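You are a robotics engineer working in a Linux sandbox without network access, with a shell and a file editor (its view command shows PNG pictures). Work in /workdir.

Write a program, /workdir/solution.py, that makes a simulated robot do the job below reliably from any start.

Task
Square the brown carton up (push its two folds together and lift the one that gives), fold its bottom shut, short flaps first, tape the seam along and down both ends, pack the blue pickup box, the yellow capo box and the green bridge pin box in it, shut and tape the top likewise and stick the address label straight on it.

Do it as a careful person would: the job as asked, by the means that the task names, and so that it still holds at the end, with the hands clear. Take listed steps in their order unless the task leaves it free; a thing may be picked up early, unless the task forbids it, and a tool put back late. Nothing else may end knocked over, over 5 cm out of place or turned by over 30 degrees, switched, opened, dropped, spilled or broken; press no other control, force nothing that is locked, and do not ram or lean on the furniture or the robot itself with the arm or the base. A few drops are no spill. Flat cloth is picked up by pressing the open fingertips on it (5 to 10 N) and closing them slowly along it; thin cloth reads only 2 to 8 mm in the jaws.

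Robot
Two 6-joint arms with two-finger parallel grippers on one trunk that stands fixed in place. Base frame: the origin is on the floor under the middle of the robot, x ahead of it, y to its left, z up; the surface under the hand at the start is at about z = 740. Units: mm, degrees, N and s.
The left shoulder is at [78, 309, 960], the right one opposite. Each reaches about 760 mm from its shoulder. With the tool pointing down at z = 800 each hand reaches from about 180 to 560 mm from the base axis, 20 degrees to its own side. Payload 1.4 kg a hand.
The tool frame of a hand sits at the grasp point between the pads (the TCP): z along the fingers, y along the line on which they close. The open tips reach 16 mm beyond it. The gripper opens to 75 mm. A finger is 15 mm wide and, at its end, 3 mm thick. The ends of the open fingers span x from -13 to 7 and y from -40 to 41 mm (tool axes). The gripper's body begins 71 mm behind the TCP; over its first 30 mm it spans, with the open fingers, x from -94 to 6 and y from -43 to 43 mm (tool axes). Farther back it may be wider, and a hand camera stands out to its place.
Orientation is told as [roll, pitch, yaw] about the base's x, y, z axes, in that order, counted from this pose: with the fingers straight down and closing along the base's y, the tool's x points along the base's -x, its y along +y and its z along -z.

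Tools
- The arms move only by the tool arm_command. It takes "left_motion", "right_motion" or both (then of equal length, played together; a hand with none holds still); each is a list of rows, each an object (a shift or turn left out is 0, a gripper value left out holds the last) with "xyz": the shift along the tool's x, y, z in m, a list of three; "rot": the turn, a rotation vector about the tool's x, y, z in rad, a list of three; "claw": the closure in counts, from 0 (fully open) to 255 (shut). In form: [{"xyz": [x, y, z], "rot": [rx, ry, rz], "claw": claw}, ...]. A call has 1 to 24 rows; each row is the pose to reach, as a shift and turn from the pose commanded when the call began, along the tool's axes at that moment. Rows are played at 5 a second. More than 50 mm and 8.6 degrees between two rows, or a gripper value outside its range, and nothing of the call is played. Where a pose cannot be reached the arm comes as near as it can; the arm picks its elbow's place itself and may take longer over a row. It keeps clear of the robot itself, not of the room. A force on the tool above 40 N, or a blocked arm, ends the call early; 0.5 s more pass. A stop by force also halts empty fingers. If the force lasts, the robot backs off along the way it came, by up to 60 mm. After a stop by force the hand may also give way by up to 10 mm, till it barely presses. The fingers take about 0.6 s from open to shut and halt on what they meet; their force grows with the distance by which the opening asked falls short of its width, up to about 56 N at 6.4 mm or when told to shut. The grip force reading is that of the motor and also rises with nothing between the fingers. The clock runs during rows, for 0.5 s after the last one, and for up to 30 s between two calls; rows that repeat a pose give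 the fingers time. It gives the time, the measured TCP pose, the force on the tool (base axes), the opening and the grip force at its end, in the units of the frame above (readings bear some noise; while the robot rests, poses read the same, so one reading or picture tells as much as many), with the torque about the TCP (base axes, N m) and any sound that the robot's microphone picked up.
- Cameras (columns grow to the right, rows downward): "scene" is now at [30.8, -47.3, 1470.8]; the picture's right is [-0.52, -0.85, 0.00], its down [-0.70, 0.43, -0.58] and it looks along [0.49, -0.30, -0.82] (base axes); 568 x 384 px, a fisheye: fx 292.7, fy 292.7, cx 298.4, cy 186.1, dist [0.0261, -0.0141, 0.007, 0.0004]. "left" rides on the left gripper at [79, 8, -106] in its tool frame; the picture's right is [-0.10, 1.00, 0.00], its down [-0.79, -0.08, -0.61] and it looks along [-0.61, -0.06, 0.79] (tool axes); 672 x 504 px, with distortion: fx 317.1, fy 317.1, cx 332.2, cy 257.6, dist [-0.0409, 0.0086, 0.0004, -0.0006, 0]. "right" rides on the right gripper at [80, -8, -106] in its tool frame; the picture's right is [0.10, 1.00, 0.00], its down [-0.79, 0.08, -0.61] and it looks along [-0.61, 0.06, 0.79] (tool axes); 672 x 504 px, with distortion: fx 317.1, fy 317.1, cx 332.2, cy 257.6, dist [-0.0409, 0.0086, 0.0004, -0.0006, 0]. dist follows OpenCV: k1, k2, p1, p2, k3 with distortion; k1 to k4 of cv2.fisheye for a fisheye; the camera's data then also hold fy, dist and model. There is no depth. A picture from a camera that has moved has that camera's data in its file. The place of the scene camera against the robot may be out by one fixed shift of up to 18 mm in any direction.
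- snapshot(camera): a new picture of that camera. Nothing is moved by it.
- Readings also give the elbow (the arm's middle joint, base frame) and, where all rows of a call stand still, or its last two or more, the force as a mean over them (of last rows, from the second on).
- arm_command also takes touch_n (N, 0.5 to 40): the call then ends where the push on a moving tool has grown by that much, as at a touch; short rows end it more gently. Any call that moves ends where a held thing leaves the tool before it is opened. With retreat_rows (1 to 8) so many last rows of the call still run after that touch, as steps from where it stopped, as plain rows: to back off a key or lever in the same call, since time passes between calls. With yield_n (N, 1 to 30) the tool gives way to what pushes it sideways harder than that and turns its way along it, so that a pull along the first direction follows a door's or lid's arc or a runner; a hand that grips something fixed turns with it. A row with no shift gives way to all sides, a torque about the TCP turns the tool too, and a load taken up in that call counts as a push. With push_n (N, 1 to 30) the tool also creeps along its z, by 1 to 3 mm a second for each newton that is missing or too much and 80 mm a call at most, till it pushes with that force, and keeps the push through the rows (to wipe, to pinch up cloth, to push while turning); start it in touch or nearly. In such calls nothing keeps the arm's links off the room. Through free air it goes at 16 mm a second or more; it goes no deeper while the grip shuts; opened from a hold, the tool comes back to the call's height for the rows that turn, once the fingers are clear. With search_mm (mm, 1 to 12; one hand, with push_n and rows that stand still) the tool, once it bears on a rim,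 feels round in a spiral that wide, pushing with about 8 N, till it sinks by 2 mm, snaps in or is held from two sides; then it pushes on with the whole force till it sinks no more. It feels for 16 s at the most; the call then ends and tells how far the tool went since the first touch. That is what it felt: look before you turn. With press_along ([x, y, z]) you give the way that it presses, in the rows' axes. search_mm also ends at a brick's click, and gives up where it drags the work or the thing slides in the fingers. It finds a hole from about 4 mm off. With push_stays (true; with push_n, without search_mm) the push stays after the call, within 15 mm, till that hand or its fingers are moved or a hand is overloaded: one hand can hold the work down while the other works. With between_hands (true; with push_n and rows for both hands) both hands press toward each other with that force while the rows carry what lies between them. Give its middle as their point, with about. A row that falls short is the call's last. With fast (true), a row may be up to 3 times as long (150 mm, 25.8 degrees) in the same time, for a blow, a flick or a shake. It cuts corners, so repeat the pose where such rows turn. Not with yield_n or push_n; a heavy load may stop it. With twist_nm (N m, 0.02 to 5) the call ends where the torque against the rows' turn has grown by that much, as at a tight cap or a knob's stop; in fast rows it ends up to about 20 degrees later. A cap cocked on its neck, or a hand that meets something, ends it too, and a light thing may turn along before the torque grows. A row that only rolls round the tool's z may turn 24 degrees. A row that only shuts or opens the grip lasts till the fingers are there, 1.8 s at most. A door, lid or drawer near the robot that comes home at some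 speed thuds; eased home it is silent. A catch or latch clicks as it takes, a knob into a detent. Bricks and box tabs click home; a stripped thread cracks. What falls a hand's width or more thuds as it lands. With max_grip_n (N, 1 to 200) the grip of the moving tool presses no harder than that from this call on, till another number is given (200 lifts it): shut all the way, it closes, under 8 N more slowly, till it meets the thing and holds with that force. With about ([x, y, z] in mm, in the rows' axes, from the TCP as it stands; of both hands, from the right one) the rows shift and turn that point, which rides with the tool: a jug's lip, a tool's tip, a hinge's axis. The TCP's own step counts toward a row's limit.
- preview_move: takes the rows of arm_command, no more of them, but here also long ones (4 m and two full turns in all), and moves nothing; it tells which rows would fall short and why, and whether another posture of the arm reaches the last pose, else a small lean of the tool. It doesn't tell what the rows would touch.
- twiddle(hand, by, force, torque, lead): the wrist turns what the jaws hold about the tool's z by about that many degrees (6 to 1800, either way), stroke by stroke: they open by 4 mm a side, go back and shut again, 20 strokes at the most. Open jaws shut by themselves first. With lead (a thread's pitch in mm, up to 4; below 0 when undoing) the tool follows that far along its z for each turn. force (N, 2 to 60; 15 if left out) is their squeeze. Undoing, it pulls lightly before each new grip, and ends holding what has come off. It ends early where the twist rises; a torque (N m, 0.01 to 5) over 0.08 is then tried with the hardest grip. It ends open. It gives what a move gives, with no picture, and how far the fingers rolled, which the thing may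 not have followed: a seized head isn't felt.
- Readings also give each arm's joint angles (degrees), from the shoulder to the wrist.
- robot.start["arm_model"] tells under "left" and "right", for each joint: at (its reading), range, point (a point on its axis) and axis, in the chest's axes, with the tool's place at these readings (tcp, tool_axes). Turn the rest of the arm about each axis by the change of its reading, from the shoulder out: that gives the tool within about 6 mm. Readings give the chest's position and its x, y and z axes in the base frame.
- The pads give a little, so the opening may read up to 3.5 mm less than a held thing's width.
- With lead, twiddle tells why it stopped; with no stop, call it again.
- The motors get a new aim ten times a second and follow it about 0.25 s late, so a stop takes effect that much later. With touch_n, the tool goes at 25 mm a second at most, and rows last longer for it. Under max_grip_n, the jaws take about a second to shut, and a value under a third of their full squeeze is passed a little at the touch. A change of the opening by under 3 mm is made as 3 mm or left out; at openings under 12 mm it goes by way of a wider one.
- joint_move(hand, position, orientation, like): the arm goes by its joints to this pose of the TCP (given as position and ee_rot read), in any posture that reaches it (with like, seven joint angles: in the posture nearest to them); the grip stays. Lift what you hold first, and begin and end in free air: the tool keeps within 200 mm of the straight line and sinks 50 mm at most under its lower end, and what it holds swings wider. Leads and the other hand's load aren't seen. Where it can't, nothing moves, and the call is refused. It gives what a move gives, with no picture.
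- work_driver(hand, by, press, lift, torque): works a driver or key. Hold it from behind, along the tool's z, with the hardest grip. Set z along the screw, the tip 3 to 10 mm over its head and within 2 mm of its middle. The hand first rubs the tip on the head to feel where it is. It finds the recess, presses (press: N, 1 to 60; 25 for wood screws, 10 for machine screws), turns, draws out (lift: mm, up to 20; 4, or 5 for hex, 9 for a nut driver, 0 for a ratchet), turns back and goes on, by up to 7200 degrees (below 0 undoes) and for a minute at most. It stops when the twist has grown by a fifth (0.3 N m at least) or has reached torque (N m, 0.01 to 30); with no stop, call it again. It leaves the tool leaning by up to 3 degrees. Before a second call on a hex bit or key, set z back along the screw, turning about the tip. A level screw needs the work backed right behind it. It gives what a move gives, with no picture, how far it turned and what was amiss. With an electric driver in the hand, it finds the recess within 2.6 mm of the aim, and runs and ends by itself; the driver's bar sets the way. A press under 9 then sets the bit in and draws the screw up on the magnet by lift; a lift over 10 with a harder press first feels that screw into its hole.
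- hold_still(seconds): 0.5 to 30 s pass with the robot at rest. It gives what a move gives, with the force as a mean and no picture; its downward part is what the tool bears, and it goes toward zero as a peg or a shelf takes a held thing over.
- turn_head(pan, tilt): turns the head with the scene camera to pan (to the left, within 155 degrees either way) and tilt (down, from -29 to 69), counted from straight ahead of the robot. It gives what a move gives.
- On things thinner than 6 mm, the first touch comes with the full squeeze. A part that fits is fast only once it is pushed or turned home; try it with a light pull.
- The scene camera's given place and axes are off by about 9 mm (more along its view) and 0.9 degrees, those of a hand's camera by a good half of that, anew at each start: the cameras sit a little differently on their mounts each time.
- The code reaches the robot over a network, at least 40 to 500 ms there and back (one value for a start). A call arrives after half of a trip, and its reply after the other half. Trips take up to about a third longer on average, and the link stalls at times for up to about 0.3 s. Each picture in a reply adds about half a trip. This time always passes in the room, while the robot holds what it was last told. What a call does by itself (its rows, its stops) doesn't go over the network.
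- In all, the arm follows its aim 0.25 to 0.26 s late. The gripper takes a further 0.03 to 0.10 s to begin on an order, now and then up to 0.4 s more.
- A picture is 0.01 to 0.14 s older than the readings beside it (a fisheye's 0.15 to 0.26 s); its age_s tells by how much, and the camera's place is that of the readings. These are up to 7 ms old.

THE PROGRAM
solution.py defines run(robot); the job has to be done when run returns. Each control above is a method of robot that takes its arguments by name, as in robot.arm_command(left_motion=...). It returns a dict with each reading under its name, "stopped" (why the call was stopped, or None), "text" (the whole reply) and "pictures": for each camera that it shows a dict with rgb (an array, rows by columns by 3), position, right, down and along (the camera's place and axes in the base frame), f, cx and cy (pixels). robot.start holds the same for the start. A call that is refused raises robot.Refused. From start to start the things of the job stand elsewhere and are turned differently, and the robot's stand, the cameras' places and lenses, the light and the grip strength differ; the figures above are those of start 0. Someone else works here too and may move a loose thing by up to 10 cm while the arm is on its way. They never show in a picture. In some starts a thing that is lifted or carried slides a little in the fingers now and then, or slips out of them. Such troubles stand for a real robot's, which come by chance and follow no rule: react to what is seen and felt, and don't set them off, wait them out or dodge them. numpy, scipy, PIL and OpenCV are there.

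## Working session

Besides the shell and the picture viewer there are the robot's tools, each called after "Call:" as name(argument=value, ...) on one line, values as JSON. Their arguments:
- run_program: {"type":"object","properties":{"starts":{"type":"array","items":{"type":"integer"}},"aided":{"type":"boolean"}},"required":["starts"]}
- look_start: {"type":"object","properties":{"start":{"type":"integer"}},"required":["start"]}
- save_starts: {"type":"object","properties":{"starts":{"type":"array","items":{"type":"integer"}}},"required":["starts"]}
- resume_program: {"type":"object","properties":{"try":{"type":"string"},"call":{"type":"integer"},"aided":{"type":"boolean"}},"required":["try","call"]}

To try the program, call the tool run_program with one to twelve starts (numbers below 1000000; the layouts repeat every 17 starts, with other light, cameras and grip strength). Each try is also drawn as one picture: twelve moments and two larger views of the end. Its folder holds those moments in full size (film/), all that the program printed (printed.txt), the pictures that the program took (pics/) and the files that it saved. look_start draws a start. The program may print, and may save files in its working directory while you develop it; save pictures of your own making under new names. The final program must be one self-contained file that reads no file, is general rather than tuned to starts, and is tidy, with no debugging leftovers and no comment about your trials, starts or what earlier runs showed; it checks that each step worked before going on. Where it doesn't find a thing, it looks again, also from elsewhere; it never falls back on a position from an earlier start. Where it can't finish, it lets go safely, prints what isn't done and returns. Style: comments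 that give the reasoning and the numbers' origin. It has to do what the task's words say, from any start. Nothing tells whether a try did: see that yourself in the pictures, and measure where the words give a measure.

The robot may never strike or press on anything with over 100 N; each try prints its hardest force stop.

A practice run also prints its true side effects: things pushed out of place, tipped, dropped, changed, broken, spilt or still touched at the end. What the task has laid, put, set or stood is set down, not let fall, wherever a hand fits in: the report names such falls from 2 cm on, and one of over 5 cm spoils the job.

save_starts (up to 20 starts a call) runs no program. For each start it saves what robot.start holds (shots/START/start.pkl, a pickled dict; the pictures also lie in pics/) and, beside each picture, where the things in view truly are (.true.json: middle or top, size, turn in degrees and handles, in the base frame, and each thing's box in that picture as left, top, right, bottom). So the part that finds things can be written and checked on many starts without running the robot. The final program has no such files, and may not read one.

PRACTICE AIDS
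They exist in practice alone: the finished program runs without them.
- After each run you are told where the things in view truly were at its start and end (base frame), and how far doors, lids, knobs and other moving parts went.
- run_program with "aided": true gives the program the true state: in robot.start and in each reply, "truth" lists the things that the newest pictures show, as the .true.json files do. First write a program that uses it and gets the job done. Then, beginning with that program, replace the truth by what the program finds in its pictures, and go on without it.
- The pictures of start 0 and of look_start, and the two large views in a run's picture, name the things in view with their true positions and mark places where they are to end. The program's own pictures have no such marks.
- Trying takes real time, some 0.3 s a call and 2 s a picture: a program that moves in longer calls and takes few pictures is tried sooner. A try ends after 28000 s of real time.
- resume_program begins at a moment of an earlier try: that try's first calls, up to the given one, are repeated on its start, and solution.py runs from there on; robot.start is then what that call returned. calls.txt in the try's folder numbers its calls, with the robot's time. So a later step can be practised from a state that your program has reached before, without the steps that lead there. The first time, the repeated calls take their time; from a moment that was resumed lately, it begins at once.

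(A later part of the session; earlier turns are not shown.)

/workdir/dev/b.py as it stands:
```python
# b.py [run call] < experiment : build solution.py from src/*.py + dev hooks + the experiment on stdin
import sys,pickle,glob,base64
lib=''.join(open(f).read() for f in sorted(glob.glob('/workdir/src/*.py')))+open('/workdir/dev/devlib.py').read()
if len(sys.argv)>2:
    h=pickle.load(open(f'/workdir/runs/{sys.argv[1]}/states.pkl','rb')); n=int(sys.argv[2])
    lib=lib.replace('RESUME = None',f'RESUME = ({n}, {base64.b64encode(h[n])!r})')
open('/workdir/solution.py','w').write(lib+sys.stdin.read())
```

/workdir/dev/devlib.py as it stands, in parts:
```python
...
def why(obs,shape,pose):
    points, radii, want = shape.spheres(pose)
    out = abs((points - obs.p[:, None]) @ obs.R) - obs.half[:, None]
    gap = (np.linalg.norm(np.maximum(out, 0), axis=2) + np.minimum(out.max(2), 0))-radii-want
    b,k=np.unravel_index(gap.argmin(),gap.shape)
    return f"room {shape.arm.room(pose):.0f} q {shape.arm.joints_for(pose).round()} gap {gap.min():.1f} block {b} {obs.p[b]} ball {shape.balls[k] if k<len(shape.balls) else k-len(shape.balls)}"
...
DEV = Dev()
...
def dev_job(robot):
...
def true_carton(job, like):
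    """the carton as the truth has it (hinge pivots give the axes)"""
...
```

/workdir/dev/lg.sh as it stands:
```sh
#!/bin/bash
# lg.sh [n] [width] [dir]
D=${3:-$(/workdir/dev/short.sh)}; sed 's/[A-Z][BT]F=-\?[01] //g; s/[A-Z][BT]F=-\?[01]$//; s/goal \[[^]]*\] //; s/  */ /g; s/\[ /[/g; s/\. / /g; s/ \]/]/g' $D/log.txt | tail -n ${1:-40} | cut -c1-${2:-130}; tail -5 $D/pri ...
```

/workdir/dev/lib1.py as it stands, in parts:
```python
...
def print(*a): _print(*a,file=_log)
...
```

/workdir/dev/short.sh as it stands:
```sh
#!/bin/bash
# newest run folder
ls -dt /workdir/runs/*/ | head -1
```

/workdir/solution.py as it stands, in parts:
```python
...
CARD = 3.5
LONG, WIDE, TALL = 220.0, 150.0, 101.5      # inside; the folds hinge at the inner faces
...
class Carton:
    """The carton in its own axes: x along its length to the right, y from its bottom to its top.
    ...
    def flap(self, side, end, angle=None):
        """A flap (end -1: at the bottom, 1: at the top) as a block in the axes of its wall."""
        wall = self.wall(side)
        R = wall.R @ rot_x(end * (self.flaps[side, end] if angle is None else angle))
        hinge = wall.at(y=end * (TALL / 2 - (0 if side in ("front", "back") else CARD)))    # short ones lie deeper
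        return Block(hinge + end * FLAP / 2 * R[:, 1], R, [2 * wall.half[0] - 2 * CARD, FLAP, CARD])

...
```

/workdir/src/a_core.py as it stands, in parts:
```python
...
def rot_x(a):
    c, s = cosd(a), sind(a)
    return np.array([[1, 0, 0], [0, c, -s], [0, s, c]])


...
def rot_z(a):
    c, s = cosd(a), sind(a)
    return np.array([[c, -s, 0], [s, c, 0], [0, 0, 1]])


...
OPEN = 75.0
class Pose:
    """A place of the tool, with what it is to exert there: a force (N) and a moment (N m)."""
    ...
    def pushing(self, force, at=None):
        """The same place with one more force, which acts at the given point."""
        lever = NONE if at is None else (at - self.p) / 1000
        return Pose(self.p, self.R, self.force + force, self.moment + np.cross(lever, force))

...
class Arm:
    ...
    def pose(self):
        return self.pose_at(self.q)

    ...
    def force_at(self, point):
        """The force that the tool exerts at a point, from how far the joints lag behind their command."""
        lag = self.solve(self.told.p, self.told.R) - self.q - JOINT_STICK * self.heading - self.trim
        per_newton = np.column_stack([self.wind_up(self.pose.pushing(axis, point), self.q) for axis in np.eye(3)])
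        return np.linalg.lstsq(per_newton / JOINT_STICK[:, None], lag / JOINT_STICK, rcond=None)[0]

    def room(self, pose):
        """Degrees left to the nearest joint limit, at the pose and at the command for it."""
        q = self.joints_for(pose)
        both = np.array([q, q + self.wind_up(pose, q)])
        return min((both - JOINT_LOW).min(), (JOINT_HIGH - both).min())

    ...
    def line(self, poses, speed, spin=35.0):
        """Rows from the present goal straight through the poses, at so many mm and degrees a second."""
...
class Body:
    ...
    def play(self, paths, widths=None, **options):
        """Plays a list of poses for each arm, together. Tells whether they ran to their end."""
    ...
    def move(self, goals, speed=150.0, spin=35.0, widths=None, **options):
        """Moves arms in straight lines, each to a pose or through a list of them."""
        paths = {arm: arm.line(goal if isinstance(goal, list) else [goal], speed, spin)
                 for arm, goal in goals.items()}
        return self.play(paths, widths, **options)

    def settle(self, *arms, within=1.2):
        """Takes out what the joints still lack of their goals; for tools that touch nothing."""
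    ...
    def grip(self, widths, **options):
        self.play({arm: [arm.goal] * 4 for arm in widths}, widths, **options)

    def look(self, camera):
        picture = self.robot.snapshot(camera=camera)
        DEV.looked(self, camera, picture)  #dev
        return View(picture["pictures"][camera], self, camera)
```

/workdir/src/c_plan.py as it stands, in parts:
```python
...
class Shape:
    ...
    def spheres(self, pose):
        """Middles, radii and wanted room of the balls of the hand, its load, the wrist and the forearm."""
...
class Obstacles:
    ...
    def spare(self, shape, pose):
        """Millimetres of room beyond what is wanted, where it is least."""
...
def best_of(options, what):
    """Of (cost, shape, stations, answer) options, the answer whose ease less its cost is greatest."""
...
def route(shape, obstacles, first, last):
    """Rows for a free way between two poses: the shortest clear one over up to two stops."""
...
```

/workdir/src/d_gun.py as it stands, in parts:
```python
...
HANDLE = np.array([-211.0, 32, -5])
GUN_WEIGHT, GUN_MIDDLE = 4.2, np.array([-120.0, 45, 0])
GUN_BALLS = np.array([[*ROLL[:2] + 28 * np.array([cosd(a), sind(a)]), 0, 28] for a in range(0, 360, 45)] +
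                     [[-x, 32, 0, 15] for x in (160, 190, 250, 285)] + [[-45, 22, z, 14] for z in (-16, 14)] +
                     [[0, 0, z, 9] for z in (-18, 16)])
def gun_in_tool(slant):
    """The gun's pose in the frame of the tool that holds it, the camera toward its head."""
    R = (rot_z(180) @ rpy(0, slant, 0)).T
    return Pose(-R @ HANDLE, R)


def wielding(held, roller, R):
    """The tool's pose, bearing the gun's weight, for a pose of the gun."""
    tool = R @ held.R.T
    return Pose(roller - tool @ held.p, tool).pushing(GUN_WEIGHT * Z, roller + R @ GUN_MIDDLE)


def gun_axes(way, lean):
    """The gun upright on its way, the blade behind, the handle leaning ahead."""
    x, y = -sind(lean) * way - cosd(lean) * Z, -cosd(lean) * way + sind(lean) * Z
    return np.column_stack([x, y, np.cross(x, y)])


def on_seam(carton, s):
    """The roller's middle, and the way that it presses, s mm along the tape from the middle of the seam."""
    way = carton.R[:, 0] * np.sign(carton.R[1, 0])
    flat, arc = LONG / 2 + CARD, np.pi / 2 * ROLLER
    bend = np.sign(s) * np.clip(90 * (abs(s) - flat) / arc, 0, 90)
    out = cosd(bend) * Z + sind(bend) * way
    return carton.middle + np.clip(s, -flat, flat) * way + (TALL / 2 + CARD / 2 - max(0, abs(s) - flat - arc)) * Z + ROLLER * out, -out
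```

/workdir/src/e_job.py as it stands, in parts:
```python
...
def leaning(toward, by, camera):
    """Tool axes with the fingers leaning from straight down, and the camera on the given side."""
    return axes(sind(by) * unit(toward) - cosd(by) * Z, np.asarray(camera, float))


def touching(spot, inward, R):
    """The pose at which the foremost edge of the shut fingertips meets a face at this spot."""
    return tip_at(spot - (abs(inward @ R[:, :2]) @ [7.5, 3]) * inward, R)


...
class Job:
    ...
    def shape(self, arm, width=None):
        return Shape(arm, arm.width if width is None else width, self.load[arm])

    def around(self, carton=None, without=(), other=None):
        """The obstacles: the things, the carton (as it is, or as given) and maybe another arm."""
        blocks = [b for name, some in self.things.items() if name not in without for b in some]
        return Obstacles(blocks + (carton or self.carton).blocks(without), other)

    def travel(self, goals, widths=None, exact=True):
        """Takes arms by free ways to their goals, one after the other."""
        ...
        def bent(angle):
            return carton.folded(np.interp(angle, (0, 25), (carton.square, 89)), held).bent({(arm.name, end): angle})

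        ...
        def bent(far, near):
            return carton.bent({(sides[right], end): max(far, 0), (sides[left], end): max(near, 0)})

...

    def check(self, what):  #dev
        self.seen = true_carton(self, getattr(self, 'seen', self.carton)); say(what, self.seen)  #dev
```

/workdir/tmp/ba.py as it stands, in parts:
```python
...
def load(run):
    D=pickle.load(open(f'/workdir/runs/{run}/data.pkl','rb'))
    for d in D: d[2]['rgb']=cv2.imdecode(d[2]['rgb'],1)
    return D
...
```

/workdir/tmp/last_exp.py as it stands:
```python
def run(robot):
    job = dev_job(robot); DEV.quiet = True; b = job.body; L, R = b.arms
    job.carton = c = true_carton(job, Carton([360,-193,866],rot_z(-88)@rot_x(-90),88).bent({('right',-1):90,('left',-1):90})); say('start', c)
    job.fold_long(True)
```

```bash
cd /workdir; python3 - <<'E'
s=open('src/e_job.py').read()
new='''    # ---------------------------------------------------------------- taping

    def take_gun(self):
        """Takes the gun by its handle. Where the wrist can't turn far enough, the jaws turn the gun."""
        body, arm, gun = self.body, self.right, self.gun
        self.held = gun_in_tool(SLANT)

        def grasp(turned, up):
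            return Pose(gun.p + gun.R @ HANDLE + up * Z, rot_z(turned) @ gun.R @ self.held.R.T)

        turned = next((a for a in range(0, 30, 2) if min(arm.room(grasp(a, up)) for up in (0, 70)) > 3), None)
        DEV.note('dry', 'turned', turned)  #dev
        self.travel({arm: grasp(turned, 70)}, {arm: 60})
        body.move({arm: grasp(turned, 0)}, speed=50)
        body.grip({arm: 0})
        body.grip({arm: 0})
        del self.things["red tape gun"]
        self.load[arm] = np.column_stack([self.held.p + GUN_BALLS[:, :3] @ self.held.R.T, GUN_BALLS[:, 3]])
        R = rot_z(turned) @ gun.R
        body.move({arm: [wielding(self.held, grasp(turned, up).p - R @ HANDLE, R) for up in (0, 80)]}, speed=60)

    def straddle(self, s, above, force, lean, heading, camera):
        """The left hand's pose with one fingertip on each long flap."""
        way = self.carton.R[:, 0] * np.sign(self.carton.R[1, 0])
        toward, tip = -rot_z(heading) @ way, self.carton.middle + s * way + (TALL / 2 + CARD / 2 + above) * Z
        return touching(tip, -Z, leaning(toward, lean, camera * toward)).pushing(-force * Z, tip)

    def hold_shut(self, s, how):
        body, arm, carton = self.body, self.left, self.carton
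        self.travel({arm: self.straddle(s, 70, 0, *how)}, {arm: OPEN})
        for above, force, width in ((38, 0, OPEN), (25, 8, 62), (13, 13, 46), (3, 16, 32), (-2, 18, 26)):
            body.move({arm: self.straddle(s, above, force, *how)}, speed=30, widths={arm: width})
            self.check(f'shut {above}'); DEV.note('      ', arm.pose.p - arm.goal.p, arm.force_at(arm.pose.p + 16 * arm.pose.R[:, 2]), arm.width)  #dev
        self.carton = carton.bent({(side, carton.upper_end): 90 for side in carton.SIDES})

    def rolling(self, s, lean, force, gap=0.0, drag=0.0):
        roller, press = on_seam(self.carton, s)
        way = self.carton.R[:, 0] * np.sign(self.carton.R[1, 0])
        ahead = np.cross(press, np.cross(way, -Z))
        return wielding(self.held, roller - gap * press, gun_axes(way, lean)).pushing(force * press + drag * ahead, roller)

    def check(self, what):  #dev'''
s=s.replace("    def check(self, what):  #dev",new)
open('src/e_job.py','w').write(s)
s=open('src/d_gun.py').read()
s=s.replace("GUN_WEIGHT, GUN_MIDDLE","SLANT = 10.0\nGUN_WEIGHT, GUN_MIDDLE",1)
open('src/d_gun.py','w').write(s)
E
cat >> dev/devlib.py <<'E'
def true_gun(job):
    t = DEV.truth['red tape gun']; R = rot_z(t['yaw']); job.gun = Pose(np.array(t['centre']) + R @ [141.5, -50.3, -1], R)
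E
cat > tmp/e60.py <<'E'
def run(robot):
    job = dev_job(robot); DEV.quiet=True; b=job.body; L,R=b.arms
    job.carton = true_carton(job, Carton([369,-179,866],rot_z(-91)@rot_x(-90),88).bent({('left',-1):88,('right',-1):88})); true_gun(job)
    shut=job.carton.bent({(s,-1):90 for s in Carton.SIDES})
    job.take_gun(); DEV.note('width',R.width)
    path=[(-182,12),(-135,15),(-113,20),(-40,25),(10,30)]
    sh=job.shape(L,40); near=job.around(shut,other=(job.shape(R),*[job.rolling(s,l,6) for s,l in path]))
    how=best_of([(abs(h[0]-35)/60+abs(h[1])/100,sh,[(job.straddle(55,a,f,*h),near) for a,f in((70,0),(0,18))],h) for h in itertools.product((25,35,45,55),(0,15,30,-15),(1,-1))],'straddle')
    job.travel({R:job.rolling(-182,12,0,60)})
    job.hold_shut(55,how)
    b.move({R:job.rolling(-182,12,0,15)}); b.settle(R); job.check('before')
    def note(w):
        job.check(w); p=R.pose.p+R.pose.R@job.held.p; g=R.goal.p+R.goal.R@job.held.p
        DEV.note('      roller',p-job.carton.middle,'err',p-g,'F',R.force_at(p),'w',R.width,[t for t in DEV.truth.values() if 'tape' in t['name'] and t['n']>=DEV.n-1])
    hold=L.goal
    def go(*steps,speed=30):
        rows=R.line([job.rolling(*s) for s in steps],speed)
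        b.play({R:rows,L:[hold.pushing(-0.7*r.force*[1,1,0]) for r in rows]})
    go((-182,12,0,0),(-182,12,7,0),(-182,12,7,0),speed=15); note('pressed')
    go((-150,14,7,0,2)); note('up')
    go((-132,15,7,0,2),(-126,17,7,0,2),(-120,19,7,0,2),(-113,20,8,0,2),(-90,22,8,0,2),speed=20); note('edge')
    go((-40,25,8,0,2)); note('-40'); b.look('left')
    go((10,30,8,0,2)); note('10'); b.look('left')
E
python3 dev/dry.py 058_start11 153 < tmp/e60.py
```

```text
dry turned 14
route right 0.0 35 [-7. 13.] [10, 23, 29, 29, 30, 35, 51, 70, 71, 73, 76, 79, 83, 87, 91, 96, 101, 107, 113, 109, 103, 97, 92, 87, 83, 79, 75, 71, 67, 61, 53, 48, 43, 39, 33]
  room [('right', 3)]
  room [('right', 3)]
  room [('right', 3)]
  room [('right', 3)]
  room [('right', 3)]
  room [('right', 3)]
choose straddle -3.9 -4.23 [55, 0, 1] station 0/2 room -21 q [ 33.  34.  82.  25.  47. 139.] gap 56.8 block 12 [ 406.3 -179.8  917. ] ball [-47.6  39.5 -26.9   0. ]
TROUBLE no way to straddle
```

```bash
cd /workdir; cat > tmp/e60b.py <<'E'
def run(robot):
    job = dev_job(robot); DEV.quiet=True; b=job.body; L,R=b.arms
    job.carton = true_carton(job, Carton([369,-179,866],rot_z(-91)@rot_x(-90),88).bent({('left',-1):88,('right',-1):88})); true_gun(job)
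    shut=job.carton.bent({(s,-1):90 for s in Carton.SIDES})
    job.take_gun(); DEV.note('width',R.width)
    sh=job.shape(L,40); near=job.around(shut)
    for lean in (25,35,45,55):
      for h in (0,20,40):
        for a,f in ((70,0),(0,18)):
            print(lean,h,a,why(near,sh,job.straddle(55,a,f,lean,h,-1)))
E
python3 dev/dry.py 058_start11 153 < tmp/e60b.py | grep -v "^  room" | cut -c1-150
```

```text
dry turned 14
route right 0.0 35 [-7. 13.] [10, 23, 29, 29, 30, 35, 51, 70, 71, 73, 76, 79, 83, 87, 91, 96, 101, 107, 113, 109, 103, 97, 92, 87, 83, 79, 75, 71, 67,
25 0 70 room -43 q [214. 159. 216. 128. 220. 161.] gap -82.6 block 0 [600.   0. 540.] ball 5
25 0 0 room -37 q [209. 153. 210. 122. 214. 155.] gap -71.8 block 0 [600.   0. 540.] ball 5
25 20 70 room -41 q [212. 157. 214. 125. 218. 159.] gap -78.6 block 0 [600.   0. 540.] ball 5
25 20 0 room -35 q [206. 151. 208. 120. 212. 153.] gap -66.6 block 0 [600.   0. 540.] ball 5
25 40 70 room -40 q [211. 156. 213. 124. 217. 158.] gap -76.8 block 0 [600.   0. 540.] ball 5
25 40 0 room -34 q [205. 150. 207. 119. 211. 152.] gap -64.3 block 0 [600.   0. 540.] ball 5
35 0 70 room -37 q [209. 153. 210. 122. 214. 155.] gap -71.7 block 0 [600.   0. 540.] ball 5
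35 0 0 room 11 q [ 43.  61.  24.  68.  65. -41.] gap 3.2 block 12 [ 406.3 -179.8  917. ] ball [  7. -23.  16.   0.]
35 20 70 room -33 q [205. 149. 206. 118. 210. 151.] gap -64.7 block 1 [ 20.   0. 875.] ball 7
35 20 0 room 28 q [ 45.  49.  49.  49.  76. -20.] gap 3.3 block 12 [ 406.3 -179.8  917. ] ball [  7. -23.  16.   0.]
35 40 70 room 16 q [48. 56. 18. 69. 89. -1.] gap 73.3 block 16 [ 484.9 -184.8  916.9] ball [ 7. 23. 16.  0.]
35 40 0 room 33 q [48. 45. 55. 43. 89. -1.] gap 3.3 block 16 [ 484.9 -184.8  916.9] ball [ 7. 23. 16.  0.]
45 0 70 room 22 q [ 40.  54.  26.  66.  58. -39.] gap 73.3 block 12 [ 406.3 -179.8  917. ] ball [  7. -23.  16.   0.]
45 0 0 room 33 q [ 40.  46.  56.  44.  58. -39.] gap 3.3 block 12 [ 406.3 -179.8  917. ] ball [  7. -23.  16.   0.]
45 20 70 room 45 q [ 44.  38.  55.  43.  72. -19.] gap 73.3 block 12 [ 406.3 -179.8  917. ] ball [  7. -23.  16.   0.]
45 20 0 room 47 q [ 44.  38.  72.  27.  72. -19.] gap 3.3 block 12 [ 406.3 -179.8  917. ] ball [  7. -23.  16.   0.]
45 40 70 room 51 q [47. 35. 62. 37. 88. -1.] gap 73.3 block 16 [ 484.9 -184.8  916.9] ball [ 7. 23. 16.  0.]
45 40 0 room 51 q [47. 35. 77. 21. 88. -1.] gap 3.3 block 16 [ 484.9 -184.8  916.9] ball [ 7. 23. 16.  0.]
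55 0 70 room 47 q [ 38.  40.  57.  41.  50. -36.] gap 73.4 block 12 [ 406.3 -179.8  917. ] ball [  7. -23.  16.   0.]
55 0 0 room 48 q [ 38.  40.  72.  25.  50. -36.] gap 3.4 block 12 [ 406.3 -179.8  917. ] ball [  7. -23.  16.   0.]
55 20 70 room 65 q [ 42.  29.  76.  22.  67. -16.] gap 73.4 block 12 [ 406.3 -179.8  917. ] ball [  7. -23.  16.   0.]
55 20 0 room 63 q [ 42.  32.  88.   7.  67. -16.] gap 3.4 block 12 [ 406.3 -179.8  917. ] ball [  7. -23.  16.   0.]
55 40 70 room 73 q [47. 26. 82. 15. 88. -1.] gap 73.4 block 16 [ 484.9 -184.8  916.9] ball [ 7. 23. 16.  0.]
55 40 0 room 68 q [47. 29. 94.  1. 88. -1.] gap 3.4 block 16 [ 484.9 -184.8  916.9] ball [ 7. 23. 16.  0.]
dry ok 11.8 s
```

```bash
cd /workdir; cat > tmp/e60b.py <<'E'
def run(robot):
    job = dev_job(robot); DEV.quiet=True; b=job.body; L,R=b.arms
    job.carton = true_carton(job, Carton([369,-179,866],rot_z(-91)@rot_x(-90),88).bent({('left',-1):88,('right',-1):88})); true_gun(job)
    shut=job.carton.bent({(s,-1):90 for s in Carton.SIDES})
    job.take_gun(); DEV.note('width',R.width)
    sh=job.shape(L,40); near=job.around(shut)
    path=[(-182,12),(-135,15),(-113,20),(-80,15),(-40,10),(-40,25),(0,0),(0,15),(10,30),(30,0)]
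    print(path)
    def gap(pose,rp):
        p,r,w=sh.spheres(pose); P,Rr,W=job.shape(R).spheres(rp); return round((np.linalg.norm(p[:,None]-P,axis=2)-r[:,None]-Rr).min())
    for s in (55,80):
     for lean in (45,55,65):
      for h in (0,20,-15):
        P=job.straddle(s,0,18,lean,h,-1)
        print(s,lean,h,round(L.room(P)),round(near.spare(sh,P)),[gap(P,job.rolling(s,l,6)) for s,l in path],gap(job.straddle(s,70,0,lean,h,-1),job.rolling(-182,12,0,60)))
    print([round(R.room(job.rolling(s,l,6))) for s,l in path])
E
python3 dev/dry.py 058_start11 153 < tmp/e60b.py | grep -v "^  room" | cut -c1-150
```

```text
dry turned 14
route right 0.0 35 [-7. 13.] [10, 23, 29, 29, 30, 35, 51, 70, 71, 73, 76, 79, 83, 87, 91, 96, 101, 107, 113, 109, 103, 97, 92, 87, 83, 79, 75, 71, 67,
[(-182, 12), (-135, 15), (-113, 20), (-80, 15), (-40, 10), (-40, 25), (0, 0), (0, 15), (10, 30), (30, 0)]
55 45 0 33 3 [127, 135, 116, 109, 79, 45, 40, 30, -11, 10] 167
55 45 20 47 3 [115, 125, 103, 97, 73, 26, 33, 27, -29, 3] 153
55 45 -15 -32 -67 [135, 142, 123, 105, 75, 48, 35, 28, -12, 5] 175
55 55 0 48 3 [148, 154, 134, 121, 81, 69, 41, 41, 11, 12] 189
55 55 20 63 3 [130, 141, 122, 114, 74, 48, 34, 34, -9, 4] 171
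55 55 -15 28 3 [157, 162, 142, 116, 76, 66, 36, 36, 10, 6] 197
55 65 0 41 3 [165, 169, 154, 123, 83, 83, 43, 43, 32, 13] 200
55 65 20 61 3 [147, 160, 140, 115, 75, 70, 35, 35, 17, 6] 187
55 65 -15 29 3 [160, 163, 150, 117, 77, 77, 37, 37, 27, 7] 207
80 45 0 35 3 [150, 155, 134, 128, 104, 68, 65, 55, 11, 35] 191
80 45 20 49 3 [137, 145, 125, 119, 96, 49, 58, 50, -14, 28] 178
80 45 -15 16 3 [159, 163, 142, 129, 99, 69, 60, 52, 13, 30] 198
80 55 0 46 3 [171, 176, 153, 146, 106, 86, 66, 66, 34, 36] 213
80 55 20 63 3 [153, 162, 141, 134, 99, 68, 59, 59, 13, 29] 195
80 55 -15 29 3 [181, 184, 162, 141, 101, 90, 61, 61, 33, 31] 220
80 65 0 39 3 [190, 194, 174, 148, 108, 103, 68, 68, 53, 38] 223
80 65 20 59 3 [170, 180, 159, 140, 100, 90, 60, 60, 33, 30] 211
80 65 -15 28 3 [184, 188, 175, 142, 102, 102, 62, 62, 50, 32] 229
[38, 49, 52, 53, 55, 47, 54, 50, 37, 56]
dry ok 11.8 s
```

```bash
cd /workdir; cat > tmp/e60.py <<'E'
def run(robot):
    job = dev_job(robot); DEV.quiet=True; b=job.body; L,R=b.arms
    job.carton = true_carton(job, Carton([369,-179,866],rot_z(-91)@rot_x(-90),88).bent({('left',-1):88,('right',-1):88})); true_gun(job)
    job.take_gun(); DEV.note('width',R.width)
    how=(52,0,-1)
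    job.travel({R:job.rolling(-182,12,0,60)})
    job.hold_shut(60,how)
    job.carton=true_carton(job,job.carton)
    b.move({R:job.rolling(-182,12,0,15)}); b.settle(R); job.check('before')
    def note(w):
        job.check(w); p=R.pose.p+R.pose.R@job.held.p; g=R.goal.p+R.goal.R@job.held.p
        DEV.note('      roller',p-job.seen.middle,'err',p-g,'F',R.force_at(p),'w',R.width,[t for t in DEV.truth.values() if 'tape' in t['name'] and t['n']>=DEV.n-1])
    hold=L.goal
    def go(*steps,speed=30):
        rows=R.line([job.rolling(*s) for s in steps],speed)
        b.play({R:rows,L:[hold.pushing(-0.7*r.force*[1,1,0]) for r in rows]})
    go((-182,12,0,0),(-182,12,7,0),(-182,12,7,0),speed=15); note('pressed')
    go((-150,12,7,0,2)); note('up')
    go((-132,12,7,0,2),(-126,12,7,0,2),(-120,12,7,0,2),(-113,12,8,0,2),(-90,12,8,0,2),speed=20); note('edge')
    go((-40,12,8,0,2)); note('-40'); b.look('left')
    go((5,12,8,0,2)); note('5'); b.look('left')
E
python3 dev/dry.py 058_start11 153 < tmp/e60.py | cut -c1-150
```

```text
dry turned 14
route right 0.0 35 [-7. 13.] [10, 23, 29, 29, 30, 35, 51, 70, 71, 73, 76, 79, 83, 87, 91, 96, 101, 107, 113, 109, 103, 97, 92, 87, 83, 79, 75, 71, 67,
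  room [('right', 3)]
  room [('right', 3)]
  room [('right', 3)]
  room [('right', 3)]
  room [('right', 3)]
  room [('right', 3)]
route right 0.0 28 [13 13] 
route left 0.0 16 [ 2. 13.] 
dry ok 33.8 s
```

Call:
resume_program(try="058_start11", call=153, aided=true)

```text
start 11: the program crashed; ended at 259 s after 11 calls; force stops 0; side effects: none; picture: runs/059_start11/film.png
truly, at the start (base frame, mm): brown carton middle [386.0, -157.0, 742.0], turned -86.0 degrees; blue pickup box middle [261.0, 81.0, 758.0], turned 111.0 degrees; brown carton inside top [342.0, -160.0, 818.0], turned -86.0 degrees; yellow capo box middle [411.0, 72.0, 754.0], turned 136.0 degrees; green bridge pin box middle [453.0, 190.0, 753.0], turned 128.0 degrees; address label middle [584.0, 97.0, 815.0], turned -85.0 degrees; knurled brass nut middle [256.0, 400.0, 756.0], turned -90.0 degrees; chrome dome knob middle [310.0, 410.0, 749.0], turned -90.0 degrees; knurled brass nut middle [256.0, 350.0, 756.0], turned -90.0 degrees; new potentiometer middle [363.0, 417.0, 758.0], turned -90.0 degrees; chrome dome knob middle [310.0, 350.0, 749.0], turned -90.0 degrees; nut rail middle [256.0, 350.0, 747.0], turned -90.0 degrees; brown carton left bottom flap middle [299.0, -128.0, 748.0], turned to 0.0 degrees (shut 90.0, open 0.0); brown carton front bottom flap middle [298.0, -163.0, 742.0], turned to 0.0 degrees (shut 90.0, open 0.0); new potentiometer middle [363.0, 349.0, 758.0], turned -90.0 degrees; knurled brass nut middle [256.0, 300.0, 756.0], turned -90.0 degrees
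truly, at the end (base frame, mm): brown carton middle [374.0, -148.0, 866.0], turned -71.0 degrees; blue pickup box middle [261.0, 81.0, 758.0], turned 111.0 degrees; yellow capo box middle [411.0, 72.0, 754.0], turned 136.0 degrees; green bridge pin box middle [453.0, 190.0, 753.0], turned 128.0 degrees; address label middle [584.0, 97.0, 815.0], turned -85.0 degrees; brown carton front bottom flap middle [400.0, -139.0, 944.0], turned to 46.1 degrees (shut 90.0, open 0.0); brown carton back bottom flap middle [490.0, -108.0, 940.0], turned to 52.4 degrees (shut 90.0, open 0.0); brown carton left bottom flap middle [422.0, -53.0, 915.0], turned to 87.0 degrees (shut 90.0, open 0.0); brown carton back wall middle [519.0, -98.0, 866.0], turned to 90.2 degrees (shut 90.0, open 0.0); brown carton left wall middle [410.0, -17.0, 866.0], turned to 89.8 degrees (shut 90.0, open 0.0); brown carton front top flap middle [374.0, -148.0, 778.0], turned to 0.6 degrees (shut 90.0, open 0.0); brown carton left top flap middle [410.0, -18.0, 782.0], turned to 1.1 degrees (shut 90.0, open 0.0); carton leaflet middle [686.0, -206.0, 873.0], turned -85.0 degrees; red tape gun middle [570.0, -501.0, 769.0], turned 113.0 degrees; label feeder middle [610.0, 99.0, 777.0], turned -85.0 degrees
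truly, parts that move: brown carton left bottom flap turns from 90 (shut) to 0 (open) degrees: 0 at the start, 0 to 90 on the way, 87 at the end; brown carton front bottom flap turns from 90 (shut) to 0 (open) degrees: 0 at the start, -1.3 to 90.3 on the way, 46.1 at the end; brown carton back bottom flap turns from 90 (shut) to 0 (open) degrees: 90.3 at the start, 52.4 to 90.3 on the way, 52.4 at the end; brown carton right bottom flap turns from 90 (shut) to 0 (open) degrees: 90 at the start, 87.2 to 90 on the way, 87.2 at the end; brown carton back wall turns from 90 (shut) to 0 (open) degrees: 90.2 at the start, 90.2 to 91.5 on the way, 90.2 at the end; brown carton left wall turns from 90 (shut) to 0 (open) degrees: 89.8 at the start, 88.5 to 89.8 on the way, 89.8 at the end; brown carton front top flap turns from 90 (shut) to 0 (open) degrees: 1.9 at the start, -1.8 to 1.9 on the way, 0.6 at the end; brown carton back top flap turns from 90 (shut) to 0 (open) degrees: 0.9 at the start, 0.9 to 4.6 on the way, 1.7 at the end
Traceback (most recent call last):
  File "solution.py", line 1324, in run
    job.travel({R:job.rolling(-182,12,0,60)})
    ~~~~~~~~~~^^^^^^^^^^^^^^^^^^^^^^^^^^^^^^^
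  File "solution.py", line 884, in travel
    raise Trouble(f"the {arm.name} arm met something on its way")
<run_path>.Trouble: the right arm met something on its way
```

```bash
cd /workdir; cat runs/059_start11/log.txt | cut -c1-400; tail -12 runs/059_start11/calls.txt | cut -c1-200
```

```text
dry turned 14
route right 0.0 35 [-7. 13.] [10, 23, 29, 29, 30, 35, 51, 70, 71, 73, 76, 79, 83, 87, 91, 96, 101, 107, 113, 109, 103, 97, 92, 87, 83, 79, 75, 71, 67, 61, 53, 48, 43, 39, 33]
width 21.6
route right 0.0 28 [13 13] 
164 STOP stopped in row 24 (right hand): the held thing left the tool; the commanded pose is now the measured one ["right joints allow a turn about the tool's z of: [100.0, -130.0]", 'stopped in row 24 (right hand): the held thing left the tool; the commanded pose is now the measured one']
164 TEXT ['heard: thud']
153 232.3 s arm_command
154 232.5 s snapshot
155 238.7 s arm_command
156 241.7 s arm_command
157 242.8 s arm_command
158 243.9 s arm_command
159 245.0 s arm_command
160 247.1 s arm_command
161 249.1 s arm_command
162 250.6 s arm_command
163 253.2 s arm_command
164 258.8 s arm_command
```

View /workdir/runs/059_start11/film.png

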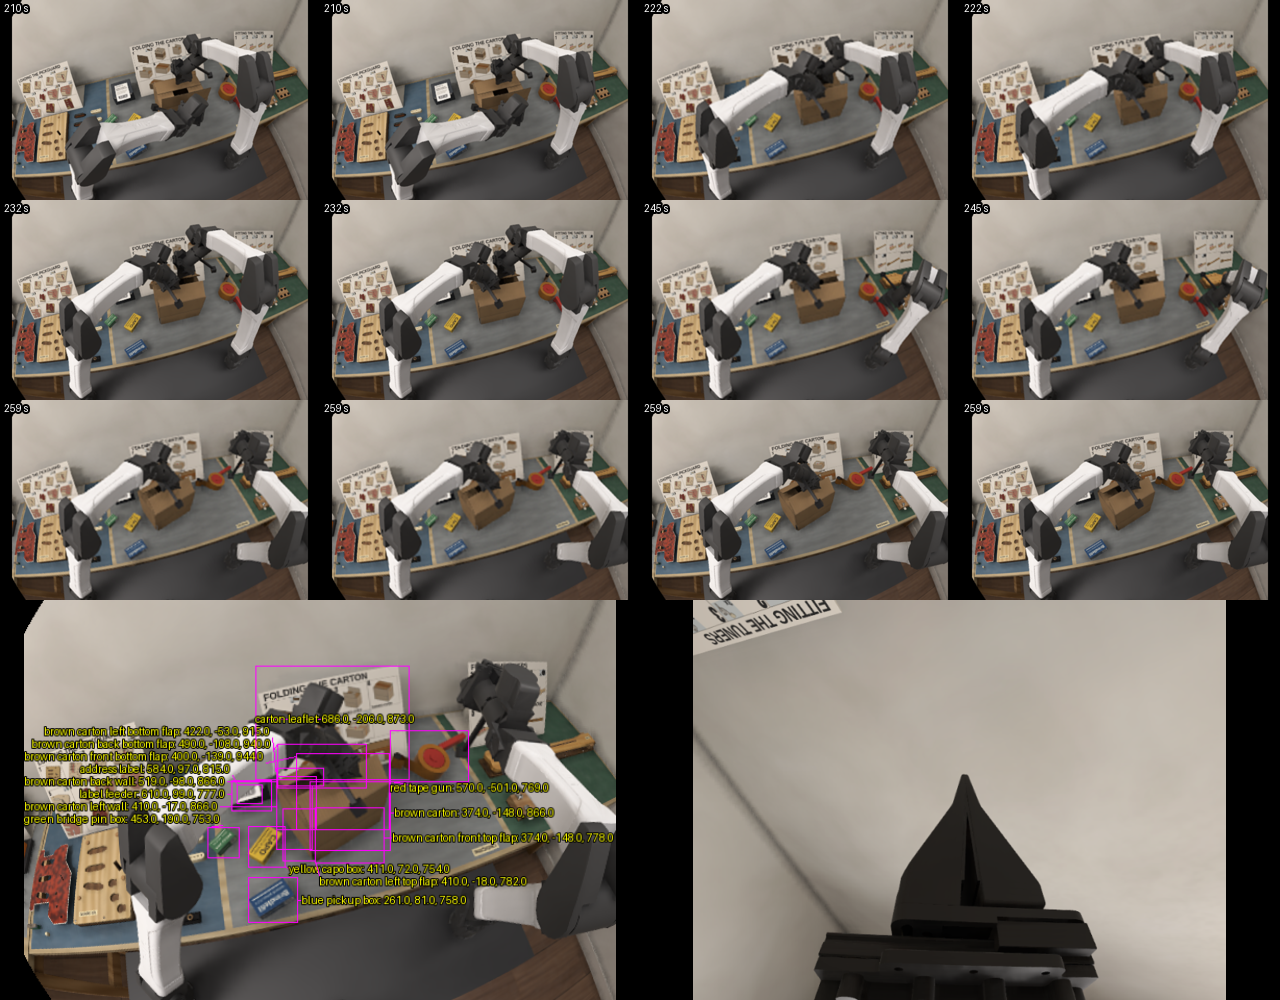

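```bash
cd /workdir; cat >> dev/devlib.py <<'E'
def gun_note(job, what=''):
    job.body.look('scene'); t = DEV.truth.get('red tape gun'); R = job.right.pose
    if not t or t['n'] < DEV.n: return DEV.note('   ', DEV.n, what, 'gun unseen')
    G = Pose(R.p + R.R @ job.held.p, R.R @ job.held.R)
    c = G.p + G.R @ [-141.5, 50.3, 1]; h = G.p + G.R @ [-235, 32, 1]
    DEV.note('   ', DEV.n, what, 'gun true-model (gun axes): centre', (t['centre'] - c) @ G.R, 'handle', (t['handles'][0] - h) @ G.R, 'tilt', t['tilt'], round(np.degrees(np.arccos(G.R[2, 2]))), 'w', job.right.width, job.body.reply['right_grip_force'])
E
cat > tmp/e61.py <<'E'
def run(robot):
    job = dev_job(robot); DEV.quiet=True; b=job.body; L,R=b.arms
    job.carton = true_carton(job, Carton([369,-179,866],rot_z(-91)@rot_x(-90),88).bent({('left',-1):88,('right',-1):88})); true_gun(job)
    job.take_gun(); gun_note(job,'lifted')
    rows=route(job.shape(R),job.around(other=(job.shape(L),L.goal)),R.goal,job.rolling(-182,12,0,60))
    for i in range(0,len(rows),3):
        ok=b.play({R:rows[i:i+3]}); gun_note(job,str(i)); DEV.note('        roller',R.goal.p+R.goal.R@job.held.p,R.pose.p+R.pose.R@job.held.p)
        if not ok: break
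E
python3 dev/dry.py 058_start11 153 < tmp/e61.py | cut -c1-150 | tail -3
```

```text
  room [('right', 3)]
route right 0.0 28 [13 13] 
dry ok 17.4 s
```

Call:
resume_program(try="058_start11", call=153, aided=true)

```text
start 11: the program ran to its end; ended at 271 s after 32 calls; force stops 0; side effects: order gun is still touched; picture: runs/060_start11/film.png
truly, at the start (base frame, mm): brown carton middle [386.0, -157.0, 742.0], turned -86.0 degrees; blue pickup box middle [261.0, 81.0, 758.0], turned 111.0 degrees; brown carton inside top [342.0, -160.0, 818.0], turned -86.0 degrees; yellow capo box middle [411.0, 72.0, 754.0], turned 136.0 degrees; green bridge pin box middle [453.0, 190.0, 753.0], turned 128.0 degrees; address label middle [584.0, 97.0, 815.0], turned -85.0 degrees; knurled brass nut middle [256.0, 400.0, 756.0], turned -90.0 degrees; chrome dome knob middle [310.0, 410.0, 749.0], turned -90.0 degrees; knurled brass nut middle [256.0, 350.0, 756.0], turned -90.0 degrees; new potentiometer middle [363.0, 417.0, 758.0], turned -90.0 degrees; chrome dome knob middle [310.0, 350.0, 749.0], turned -90.0 degrees; nut rail middle [256.0, 350.0, 747.0], turned -90.0 degrees; brown carton left bottom flap middle [299.0, -128.0, 748.0], turned to 0.0 degrees (shut 90.0, open 0.0); brown carton front bottom flap middle [298.0, -163.0, 742.0], turned to 0.0 degrees (shut 90.0, open 0.0); new potentiometer middle [363.0, 349.0, 758.0], turned -90.0 degrees; knurled brass nut middle [256.0, 300.0, 756.0], turned -90.0 degrees
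truly, at the end (base frame, mm): brown carton middle [369.0, -179.0, 866.0], turned -91.0 degrees; blue pickup box middle [261.0, 81.0, 758.0], turned 111.0 degrees; yellow capo box middle [411.0, 72.0, 754.0], turned 136.0 degrees; green bridge pin box middle [453.0, 190.0, 753.0], turned 128.0 degrees; address label middle [584.0, 97.0, 815.0], turned -85.0 degrees; brown carton front bottom flap middle [397.0, -180.0, 943.0], turned to 46.5 degrees (shut 90.0, open 0.0); red tape gun middle [440.0, -390.0, 1025.0], turned -82.0 degrees; brown carton left bottom flap middle [446.0, -109.0, 915.0], turned to 88.0 degrees (shut 90.0, open 0.0); brown carton back bottom flap middle [492.0, -185.0, 940.0], turned to 53.1 degrees (shut 90.0, open 0.0); brown carton right bottom flap middle [445.0, -256.0, 914.0], turned to 88.3 degrees (shut 90.0, open 0.0); brown carton left wall middle [447.0, -70.0, 866.0], turned to 88.5 degrees (shut 90.0, open 0.0); brown carton back wall middle [522.0, -185.0, 866.0], turned to 91.5 degrees (shut 90.0, open 0.0); brown carton front top flap middle [369.0, -179.0, 778.0], turned to 0.7 degrees (shut 90.0, open 0.0); brown carton left top flap middle [447.0, -71.0, 782.0], turned to 1.1 degrees (shut 90.0, open 0.0); carton leaflet middle [679.0, -207.0, 873.0], turned -87.0 degrees; label feeder middle [610.0, 99.0, 777.0], turned -85.0 degrees
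truly, parts that move: brown carton left bottom flap turns from 90 (shut) to 0 (open) degrees: 0 at the start, 0 to 88 on the way, 88 at the end; brown carton front bottom flap turns from 90 (shut) to 0 (open) degrees: 0 at the start, 0 to 46.5 on the way, 46.5 at the end; brown carton back bottom flap turns from 90 (shut) to 0 (open) degrees: 53.1 at the start, 53.1 to 53.1 on the way, 53.1 at the end; brown carton right bottom flap turns from 90 (shut) to 0 (open) degrees: 88.3 at the start, 88.3 to 88.3 on the way, 88.3 at the end; brown carton back wall turns from 90 (shut) to 0 (open) degrees: 91.5 at the start, 91.5 to 91.5 on the way, 91.5 at the end; brown carton left wall turns from 90 (shut) to 0 (open) degrees: 88.5 at the start, 88.5 to 88.5 on the way, 88.5 at the end; brown carton front top flap turns from 90 (shut) to 0 (open) degrees: 0.7 at the start, 0.7 to 0.7 on the way, 0.7 at the end; brown carton left top flap turns from 90 (shut) to 0 (open) degrees: 1.1 at the start, 1.1 to 1.1 on the way, 1.1 at the end
```

```bash
cd /workdir; dev/lg.sh 30 200
```

```text
dry turned 14
route right 0.0 35 [-7 13.] [10, 23, 29, 29, 30, 35, 51, 70, 71, 73, 76, 79, 83, 87, 91, 96, 101, 107, 113, 109, 103, 97, 92, 87, 83, 79, 75, 71, 67, 61, 53, 48, 43, 39, 33]
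 165 lifted gun true-model (gun axes): centre [-0.5 1.9 -5] handle [-0.6 2.6 -3.8] tilt 0 1 w 21.6 51.3
route right 0.0 28 [13 13] 
 167 0 gun true-model (gun axes): centre [-2.6 2.6 -4.8] handle [-2.2 2.7 -3] tilt 17 18 w 21.6 52.0
 roller [582.7 -485.2 895] [581.2 -492.1 898.1]
 169 3 gun true-model (gun axes): centre [-1.9 4.1 -3.9] handle [-1.4 4.8 -2.7] tilt 34 35 w 21.6 51.4
 roller [593 -455.8 931.8] [591.9 -463.9 934.5]
 171 6 gun true-model (gun axes): centre [-0.6 4.3 -3] handle [-0.7 4.6 -1.2] tilt 51 51 w 21.6 51.3
 roller [598.3 -434.8 961.8] [596.7 -445.3 964.2]
 173 9 gun true-model (gun axes): centre [-0.7 4.3 -1.8] handle [-0.5 4.5 0.3] tilt 67 67 w 21.6 51.9
 roller [602.3 -424.9 990.8] [599.7 -437.3 991.1]
 175 12 gun true-model (gun axes): centre [0.6 5.5 0] handle [0.6 4.6 0.6] tilt 82 82 w 21.6 52.2
 roller [606.5 -425.7 1025.5] [600 -440.3 1023]
 177 15 gun true-model (gun axes): centre [1 2.6 0.1] handle [1.6 2.6 1.3] tilt 86 86 w 21.6 52.0
 roller [563.3 -368.4 966.4] [562.1 -383.2 967.9]
 179 18 gun true-model (gun axes): centre [1.3 0.4 0.6] handle [1.3 1 1.1] tilt 89 88 w 21.6 51.8
 roller [514.7 -341.7 917.9] [517.2 -355.3 923]
 181 21 gun true-model (gun axes): centre [1.1 -1.7 0.5] handle [1.2 -0.9 1] tilt 91 90 w 21.6 52.0
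 roller [473 -341.7 884.5] [475.5 -350.9 890.5]
 183 24 gun true-model (gun axes): centre [0.4 -2.3 0.1] handle [0.4 -1.8 1.1] tilt 92 91 w 21.6 51.1
 roller [447.1 -359.3 869.3] [448.9 -365.3 876.6]
 185 27 gun true-model (gun axes): centre [0.6 -3.5 -0.3] handle [0.6 -2.2 0.5] tilt 92 92 w 21.6 51.6
 roller [442.9 -367 868.5] [445.6 -373.3 877.6]
```

```bash
cd /workdir; sed -i 's/job.take_gun(); DEV.note(.width.,R.width)/job.take_gun(); gun_note(job)/' tmp/e60.py; python3 dev/b.py 058_start11 153 < tmp/e60.py
```

```text
(no output)
```

Call:
resume_program(try="058_start11", call=153, aided=true)

```text
start 11: the program ran to its end; ended at 303 s after 48 calls; force stops 0; side effects: order carton back bottom is still touched; order carton front bottom is still touched; order gun is still touched; picture: runs/061_start11/film.png
truly, at the start (base frame, mm): brown carton middle [386.0, -157.0, 742.0], turned -86.0 degrees; blue pickup box middle [261.0, 81.0, 758.0], turned 111.0 degrees; brown carton inside top [342.0, -160.0, 818.0], turned -86.0 degrees; yellow capo box middle [411.0, 72.0, 754.0], turned 136.0 degrees; green bridge pin box middle [453.0, 190.0, 753.0], turned 128.0 degrees; address label middle [584.0, 97.0, 815.0], turned -85.0 degrees; knurled brass nut middle [256.0, 400.0, 756.0], turned -90.0 degrees; chrome dome knob middle [310.0, 410.0, 749.0], turned -90.0 degrees; knurled brass nut middle [256.0, 350.0, 756.0], turned -90.0 degrees; new potentiometer middle [363.0, 417.0, 758.0], turned -90.0 degrees; chrome dome knob middle [310.0, 350.0, 749.0], turned -90.0 degrees; nut rail middle [256.0, 350.0, 747.0], turned -90.0 degrees; brown carton left bottom flap middle [299.0, -128.0, 748.0], turned to 0.0 degrees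 (shut 90.0, open 0.0); brown carton front bottom flap middle [298.0, -163.0, 742.0], turned to 0.0 degrees (shut 90.0, open 0.0); new potentiometer middle [363.0, 349.0, 758.0], turned -90.0 degrees; knurled brass nut middle [256.0, 300.0, 756.0], turned -90.0 degrees
truly, at the end (base frame, mm): brown carton middle [375.0, -89.0, 866.0], turned -90.0 degrees; blue pickup box middle [261.0, 81.0, 758.0], turned 111.0 degrees; brown carton inside top [452.0, -89.0, 911.0], turned -90.0 degrees; yellow capo box middle [411.0, 72.0, 754.0], turned 136.0 degrees; green bridge pin box middle [453.0, 190.0, 753.0], turned 128.0 degrees; address label middle [584.0, 97.0, 815.0], turned -85.0 degrees; brown carton back bottom flap middle [492.0, -96.0, 928.0], turned to 73.1 degrees (shut 90.0, open 0.0); brown carton right bottom flap middle [453.0, -166.0, 914.0], turned to 89.3 degrees (shut 90.0, open 0.0); brown carton front bottom flap middle [412.0, -89.0, 927.0], turned to 75.4 degrees (shut 90.0, open 0.0); red tape gun middle [422.0, -213.0, 1034.0], turned -113.0 degrees; brown carton left bottom flap middle [450.0, -19.0, 914.0], turned to 89.3 degrees (shut 90.0, open 0.0); brown carton right wall middle [452.0, -204.0, 866.0], turned to 87.4 degrees (shut 90.0, open 0.0); brown carton front top flap middle [375.0, -89.0, 778.0], turned to 0.6 degrees (shut 90.0, open 0.0); carton leaflet middle [679.0, -207.0, 873.0], turned -87.0 degrees; label feeder middle [610.0, 99.0, 777.0], turned -85.0 degrees
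truly, parts that move: brown carton left bottom flap turns from 90 (shut) to 0 (open) degrees: 0 at the start, 0 to 90 on the way, 89.3 at the end; brown carton front bottom flap turns from 90 (shut) to 0 (open) degrees: 0 at the start, 0 to 90.3 on the way, 75.4 at the end; brown carton back bottom flap turns from 90 (shut) to 0 (open) degrees: 53.1 at the start, 53 to 90.3 on the way, 73.1 at the end; brown carton right bottom flap turns from 90 (shut) to 0 (open) degrees: 88.3 at the start, 88.3 to 90 on the way, 89.3 at the end; brown carton back wall turns from 90 (shut) to 0 (open) degrees: 91.5 at the start, 91.5 to 92.6 on the way, 92.6 at the end; brown carton left wall turns from 90 (shut) to 0 (open) degrees: 88.5 at the start, 87.4 to 88.5 on the way, 87.4 at the end; brown carton front top flap turns from 90 (shut) to 0 (open) degrees: 0.7 at the start, 0.6 to 1.2 on the way, 0.6 at the end; brown carton left top flap turns from 90 (shut) to 0 (open) degrees: 1.1 at the start, 1.1 to 1.1 on the way, 1.1 at the end
```

```bash
cd /workdir; dev/lg.sh 30 200
```

```text
dry turned 14
route right 0.0 35 [-7 13.] [10, 23, 29, 29, 30, 35, 51, 70, 71, 73, 76, 79, 83, 87, 91, 96, 101, 107, 113, 109, 103, 97, 92, 87, 83, 79, 75, 71, 67, 61, 53, 48, 43, 39, 33]
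 164 gun true-model (gun axes): centre [-2.6 0.8 -3.6] handle [-2.4 2.1 -2.3] tilt 0 1 w 21.6 51.6
route right 0.0 28 [13 13] 
route left 0.0 16 [2 13.] 
 176 shut 38 mid [446.1 -180.5 866.1] u [-2 -100 -0.] v [0 0 -100.] sq 88 low 0.5 FB52 RB88 BB53 BT2 LB88 
 [2.8 -1.8 -2] [-0 0.1 0.2] 74.4
 178 shut 25 mid [449.1 -180.6 866.4] u [-4 -100 0.] v [0 -0 -100.] sq 88 low 0.6 FB69 RB89 BB76 BT2 LB89 
 [-4.6 3 -12.6] [0.3 0.2 -6] 62.8
 180 shut 13 mid [449.8 -180.6 866.1] u [-4 -100 0.] v [0 -0 -100.] sq 88 low 0.3 FB87 RB90 BB90 BT2 LB90 
 [-8.3 7.6 -15.8] [0.5 -0.5 -11] 45.6
 182 shut 3 mid [449.8 -180.6 866.1] u [-4 -100 0.] v [0 -0 -100.] sq 88 low 0.3 FB90 RB90 BB90 BT2 LB90 
 [-3.2 1.1 -9.6] [-0 0.8 -14] 31.6
183 STOP stopped in row 1 (left hand): the arm was blocked (hand on something outside); the commanded pose is now the measured one ["left joints allow a turn about the tool's z of: [80.0, -160.0]"]
 184 shut -2 mid [449.9 -180.6 866.3] u [-4 -100 0.] v [0 -0 -100.] sq 88 low 0.6 FB82 RB89 BB80 BT2 LB89 
 [0 0 0.] [-0 0 0.] 25.6
 189 before mid [449.9 -180.6 866.3] u [-4 -100 0.] v [0 -0 -100.] sq 88 low 0.6 FB82 RB89 BB80 BT2 LB89 
 191 pressed mid [448.2 -126.4 866.3] u [-0 -100 -0.] v [0 0 -100.] sq 87 low 0.6 FB76 RB89 BB72 BT2 LB89 
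 roller [-2 -126.4 5.2] err [0.9 53.2 2.2] F [2 2.1 2.8] w 21.6 [{'name': 'red tape gun', 'centre': [445.0, -289.0, 1017.0], 'size': [307.0, 125.0, 58.0], 'yaw': -78.0, 'tilt': 91, 'foot_top_z': [858.
 193 up mid [448.6 -120.5 866.2] u [1 -100 -0.] v [0 0 -100.] sq 88 low 0.6 FB76 RB89 BB72 BT2 LB89 
 roller [11.9 -121 59.4] err [15.2 64.4 24.3] F [2.9 1.6 1.8] w 21.6 [{'name': 'red tape gun', 'centre': [449.0, -281.0, 1069.0], 'size': [307.0, 125.0, 58.0], 'yaw': -36.0, 'tilt': 95, 'foot_top_z': 
 195 edge mid [448.3 -120.2 866.3] u [1 -100 0.] v [0 -0 -100.] sq 88 low 0.7 FB76 RB89 BB72 BT2 LB89 
 roller [-63.3 -143.4 12.3] err [-61.5 6.9 -52.2] F [4.3 -0.1 -2.4] w 21.6 [{'name': 'red tape gun', 'centre': [415.0, -277.0, 1025.0], 'size': [307.0, 125.0, 58.0], 'yaw': -130.0, 'tilt': 79, 'foot_t
 197 -40 mid [448.5 -118.4 866.3] u [1 -100 0.] v [0 -0 -100.] sq 87 low 0.7 FB76 RB89 BB72 BT2 LB89 
 roller [-56.2 -126.6 14.4] err [-56.1 -24.5 -50.1] F [4.2 1.2 -3.7] w 21.6 [{'name': 'red tape gun', 'centre': [418.0, -246.0, 1029.0], 'size': [307.0, 125.0, 58.0], 'yaw': -119.0, 'tilt': 81, 'foot_
 200 5 mid [451.7 -92.6 866.2] u [-0 -100 0.] v [-0 -0 -100.] sq 87 low 0.6 FB75 RB89 BB73 BT2 LB89 
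 roller [-52.5 -126.1 18.5] err [-50.8 -43 -46] F [2.5 2.5 -2.1] w 21.6 [{'name': 'red tape gun', 'centre': [422.0, -213.0, 1034.0], 'size': [307.0, 125.0, 58.0], 'yaw': -113.0, 'tilt': 82, 'foot_top_
```

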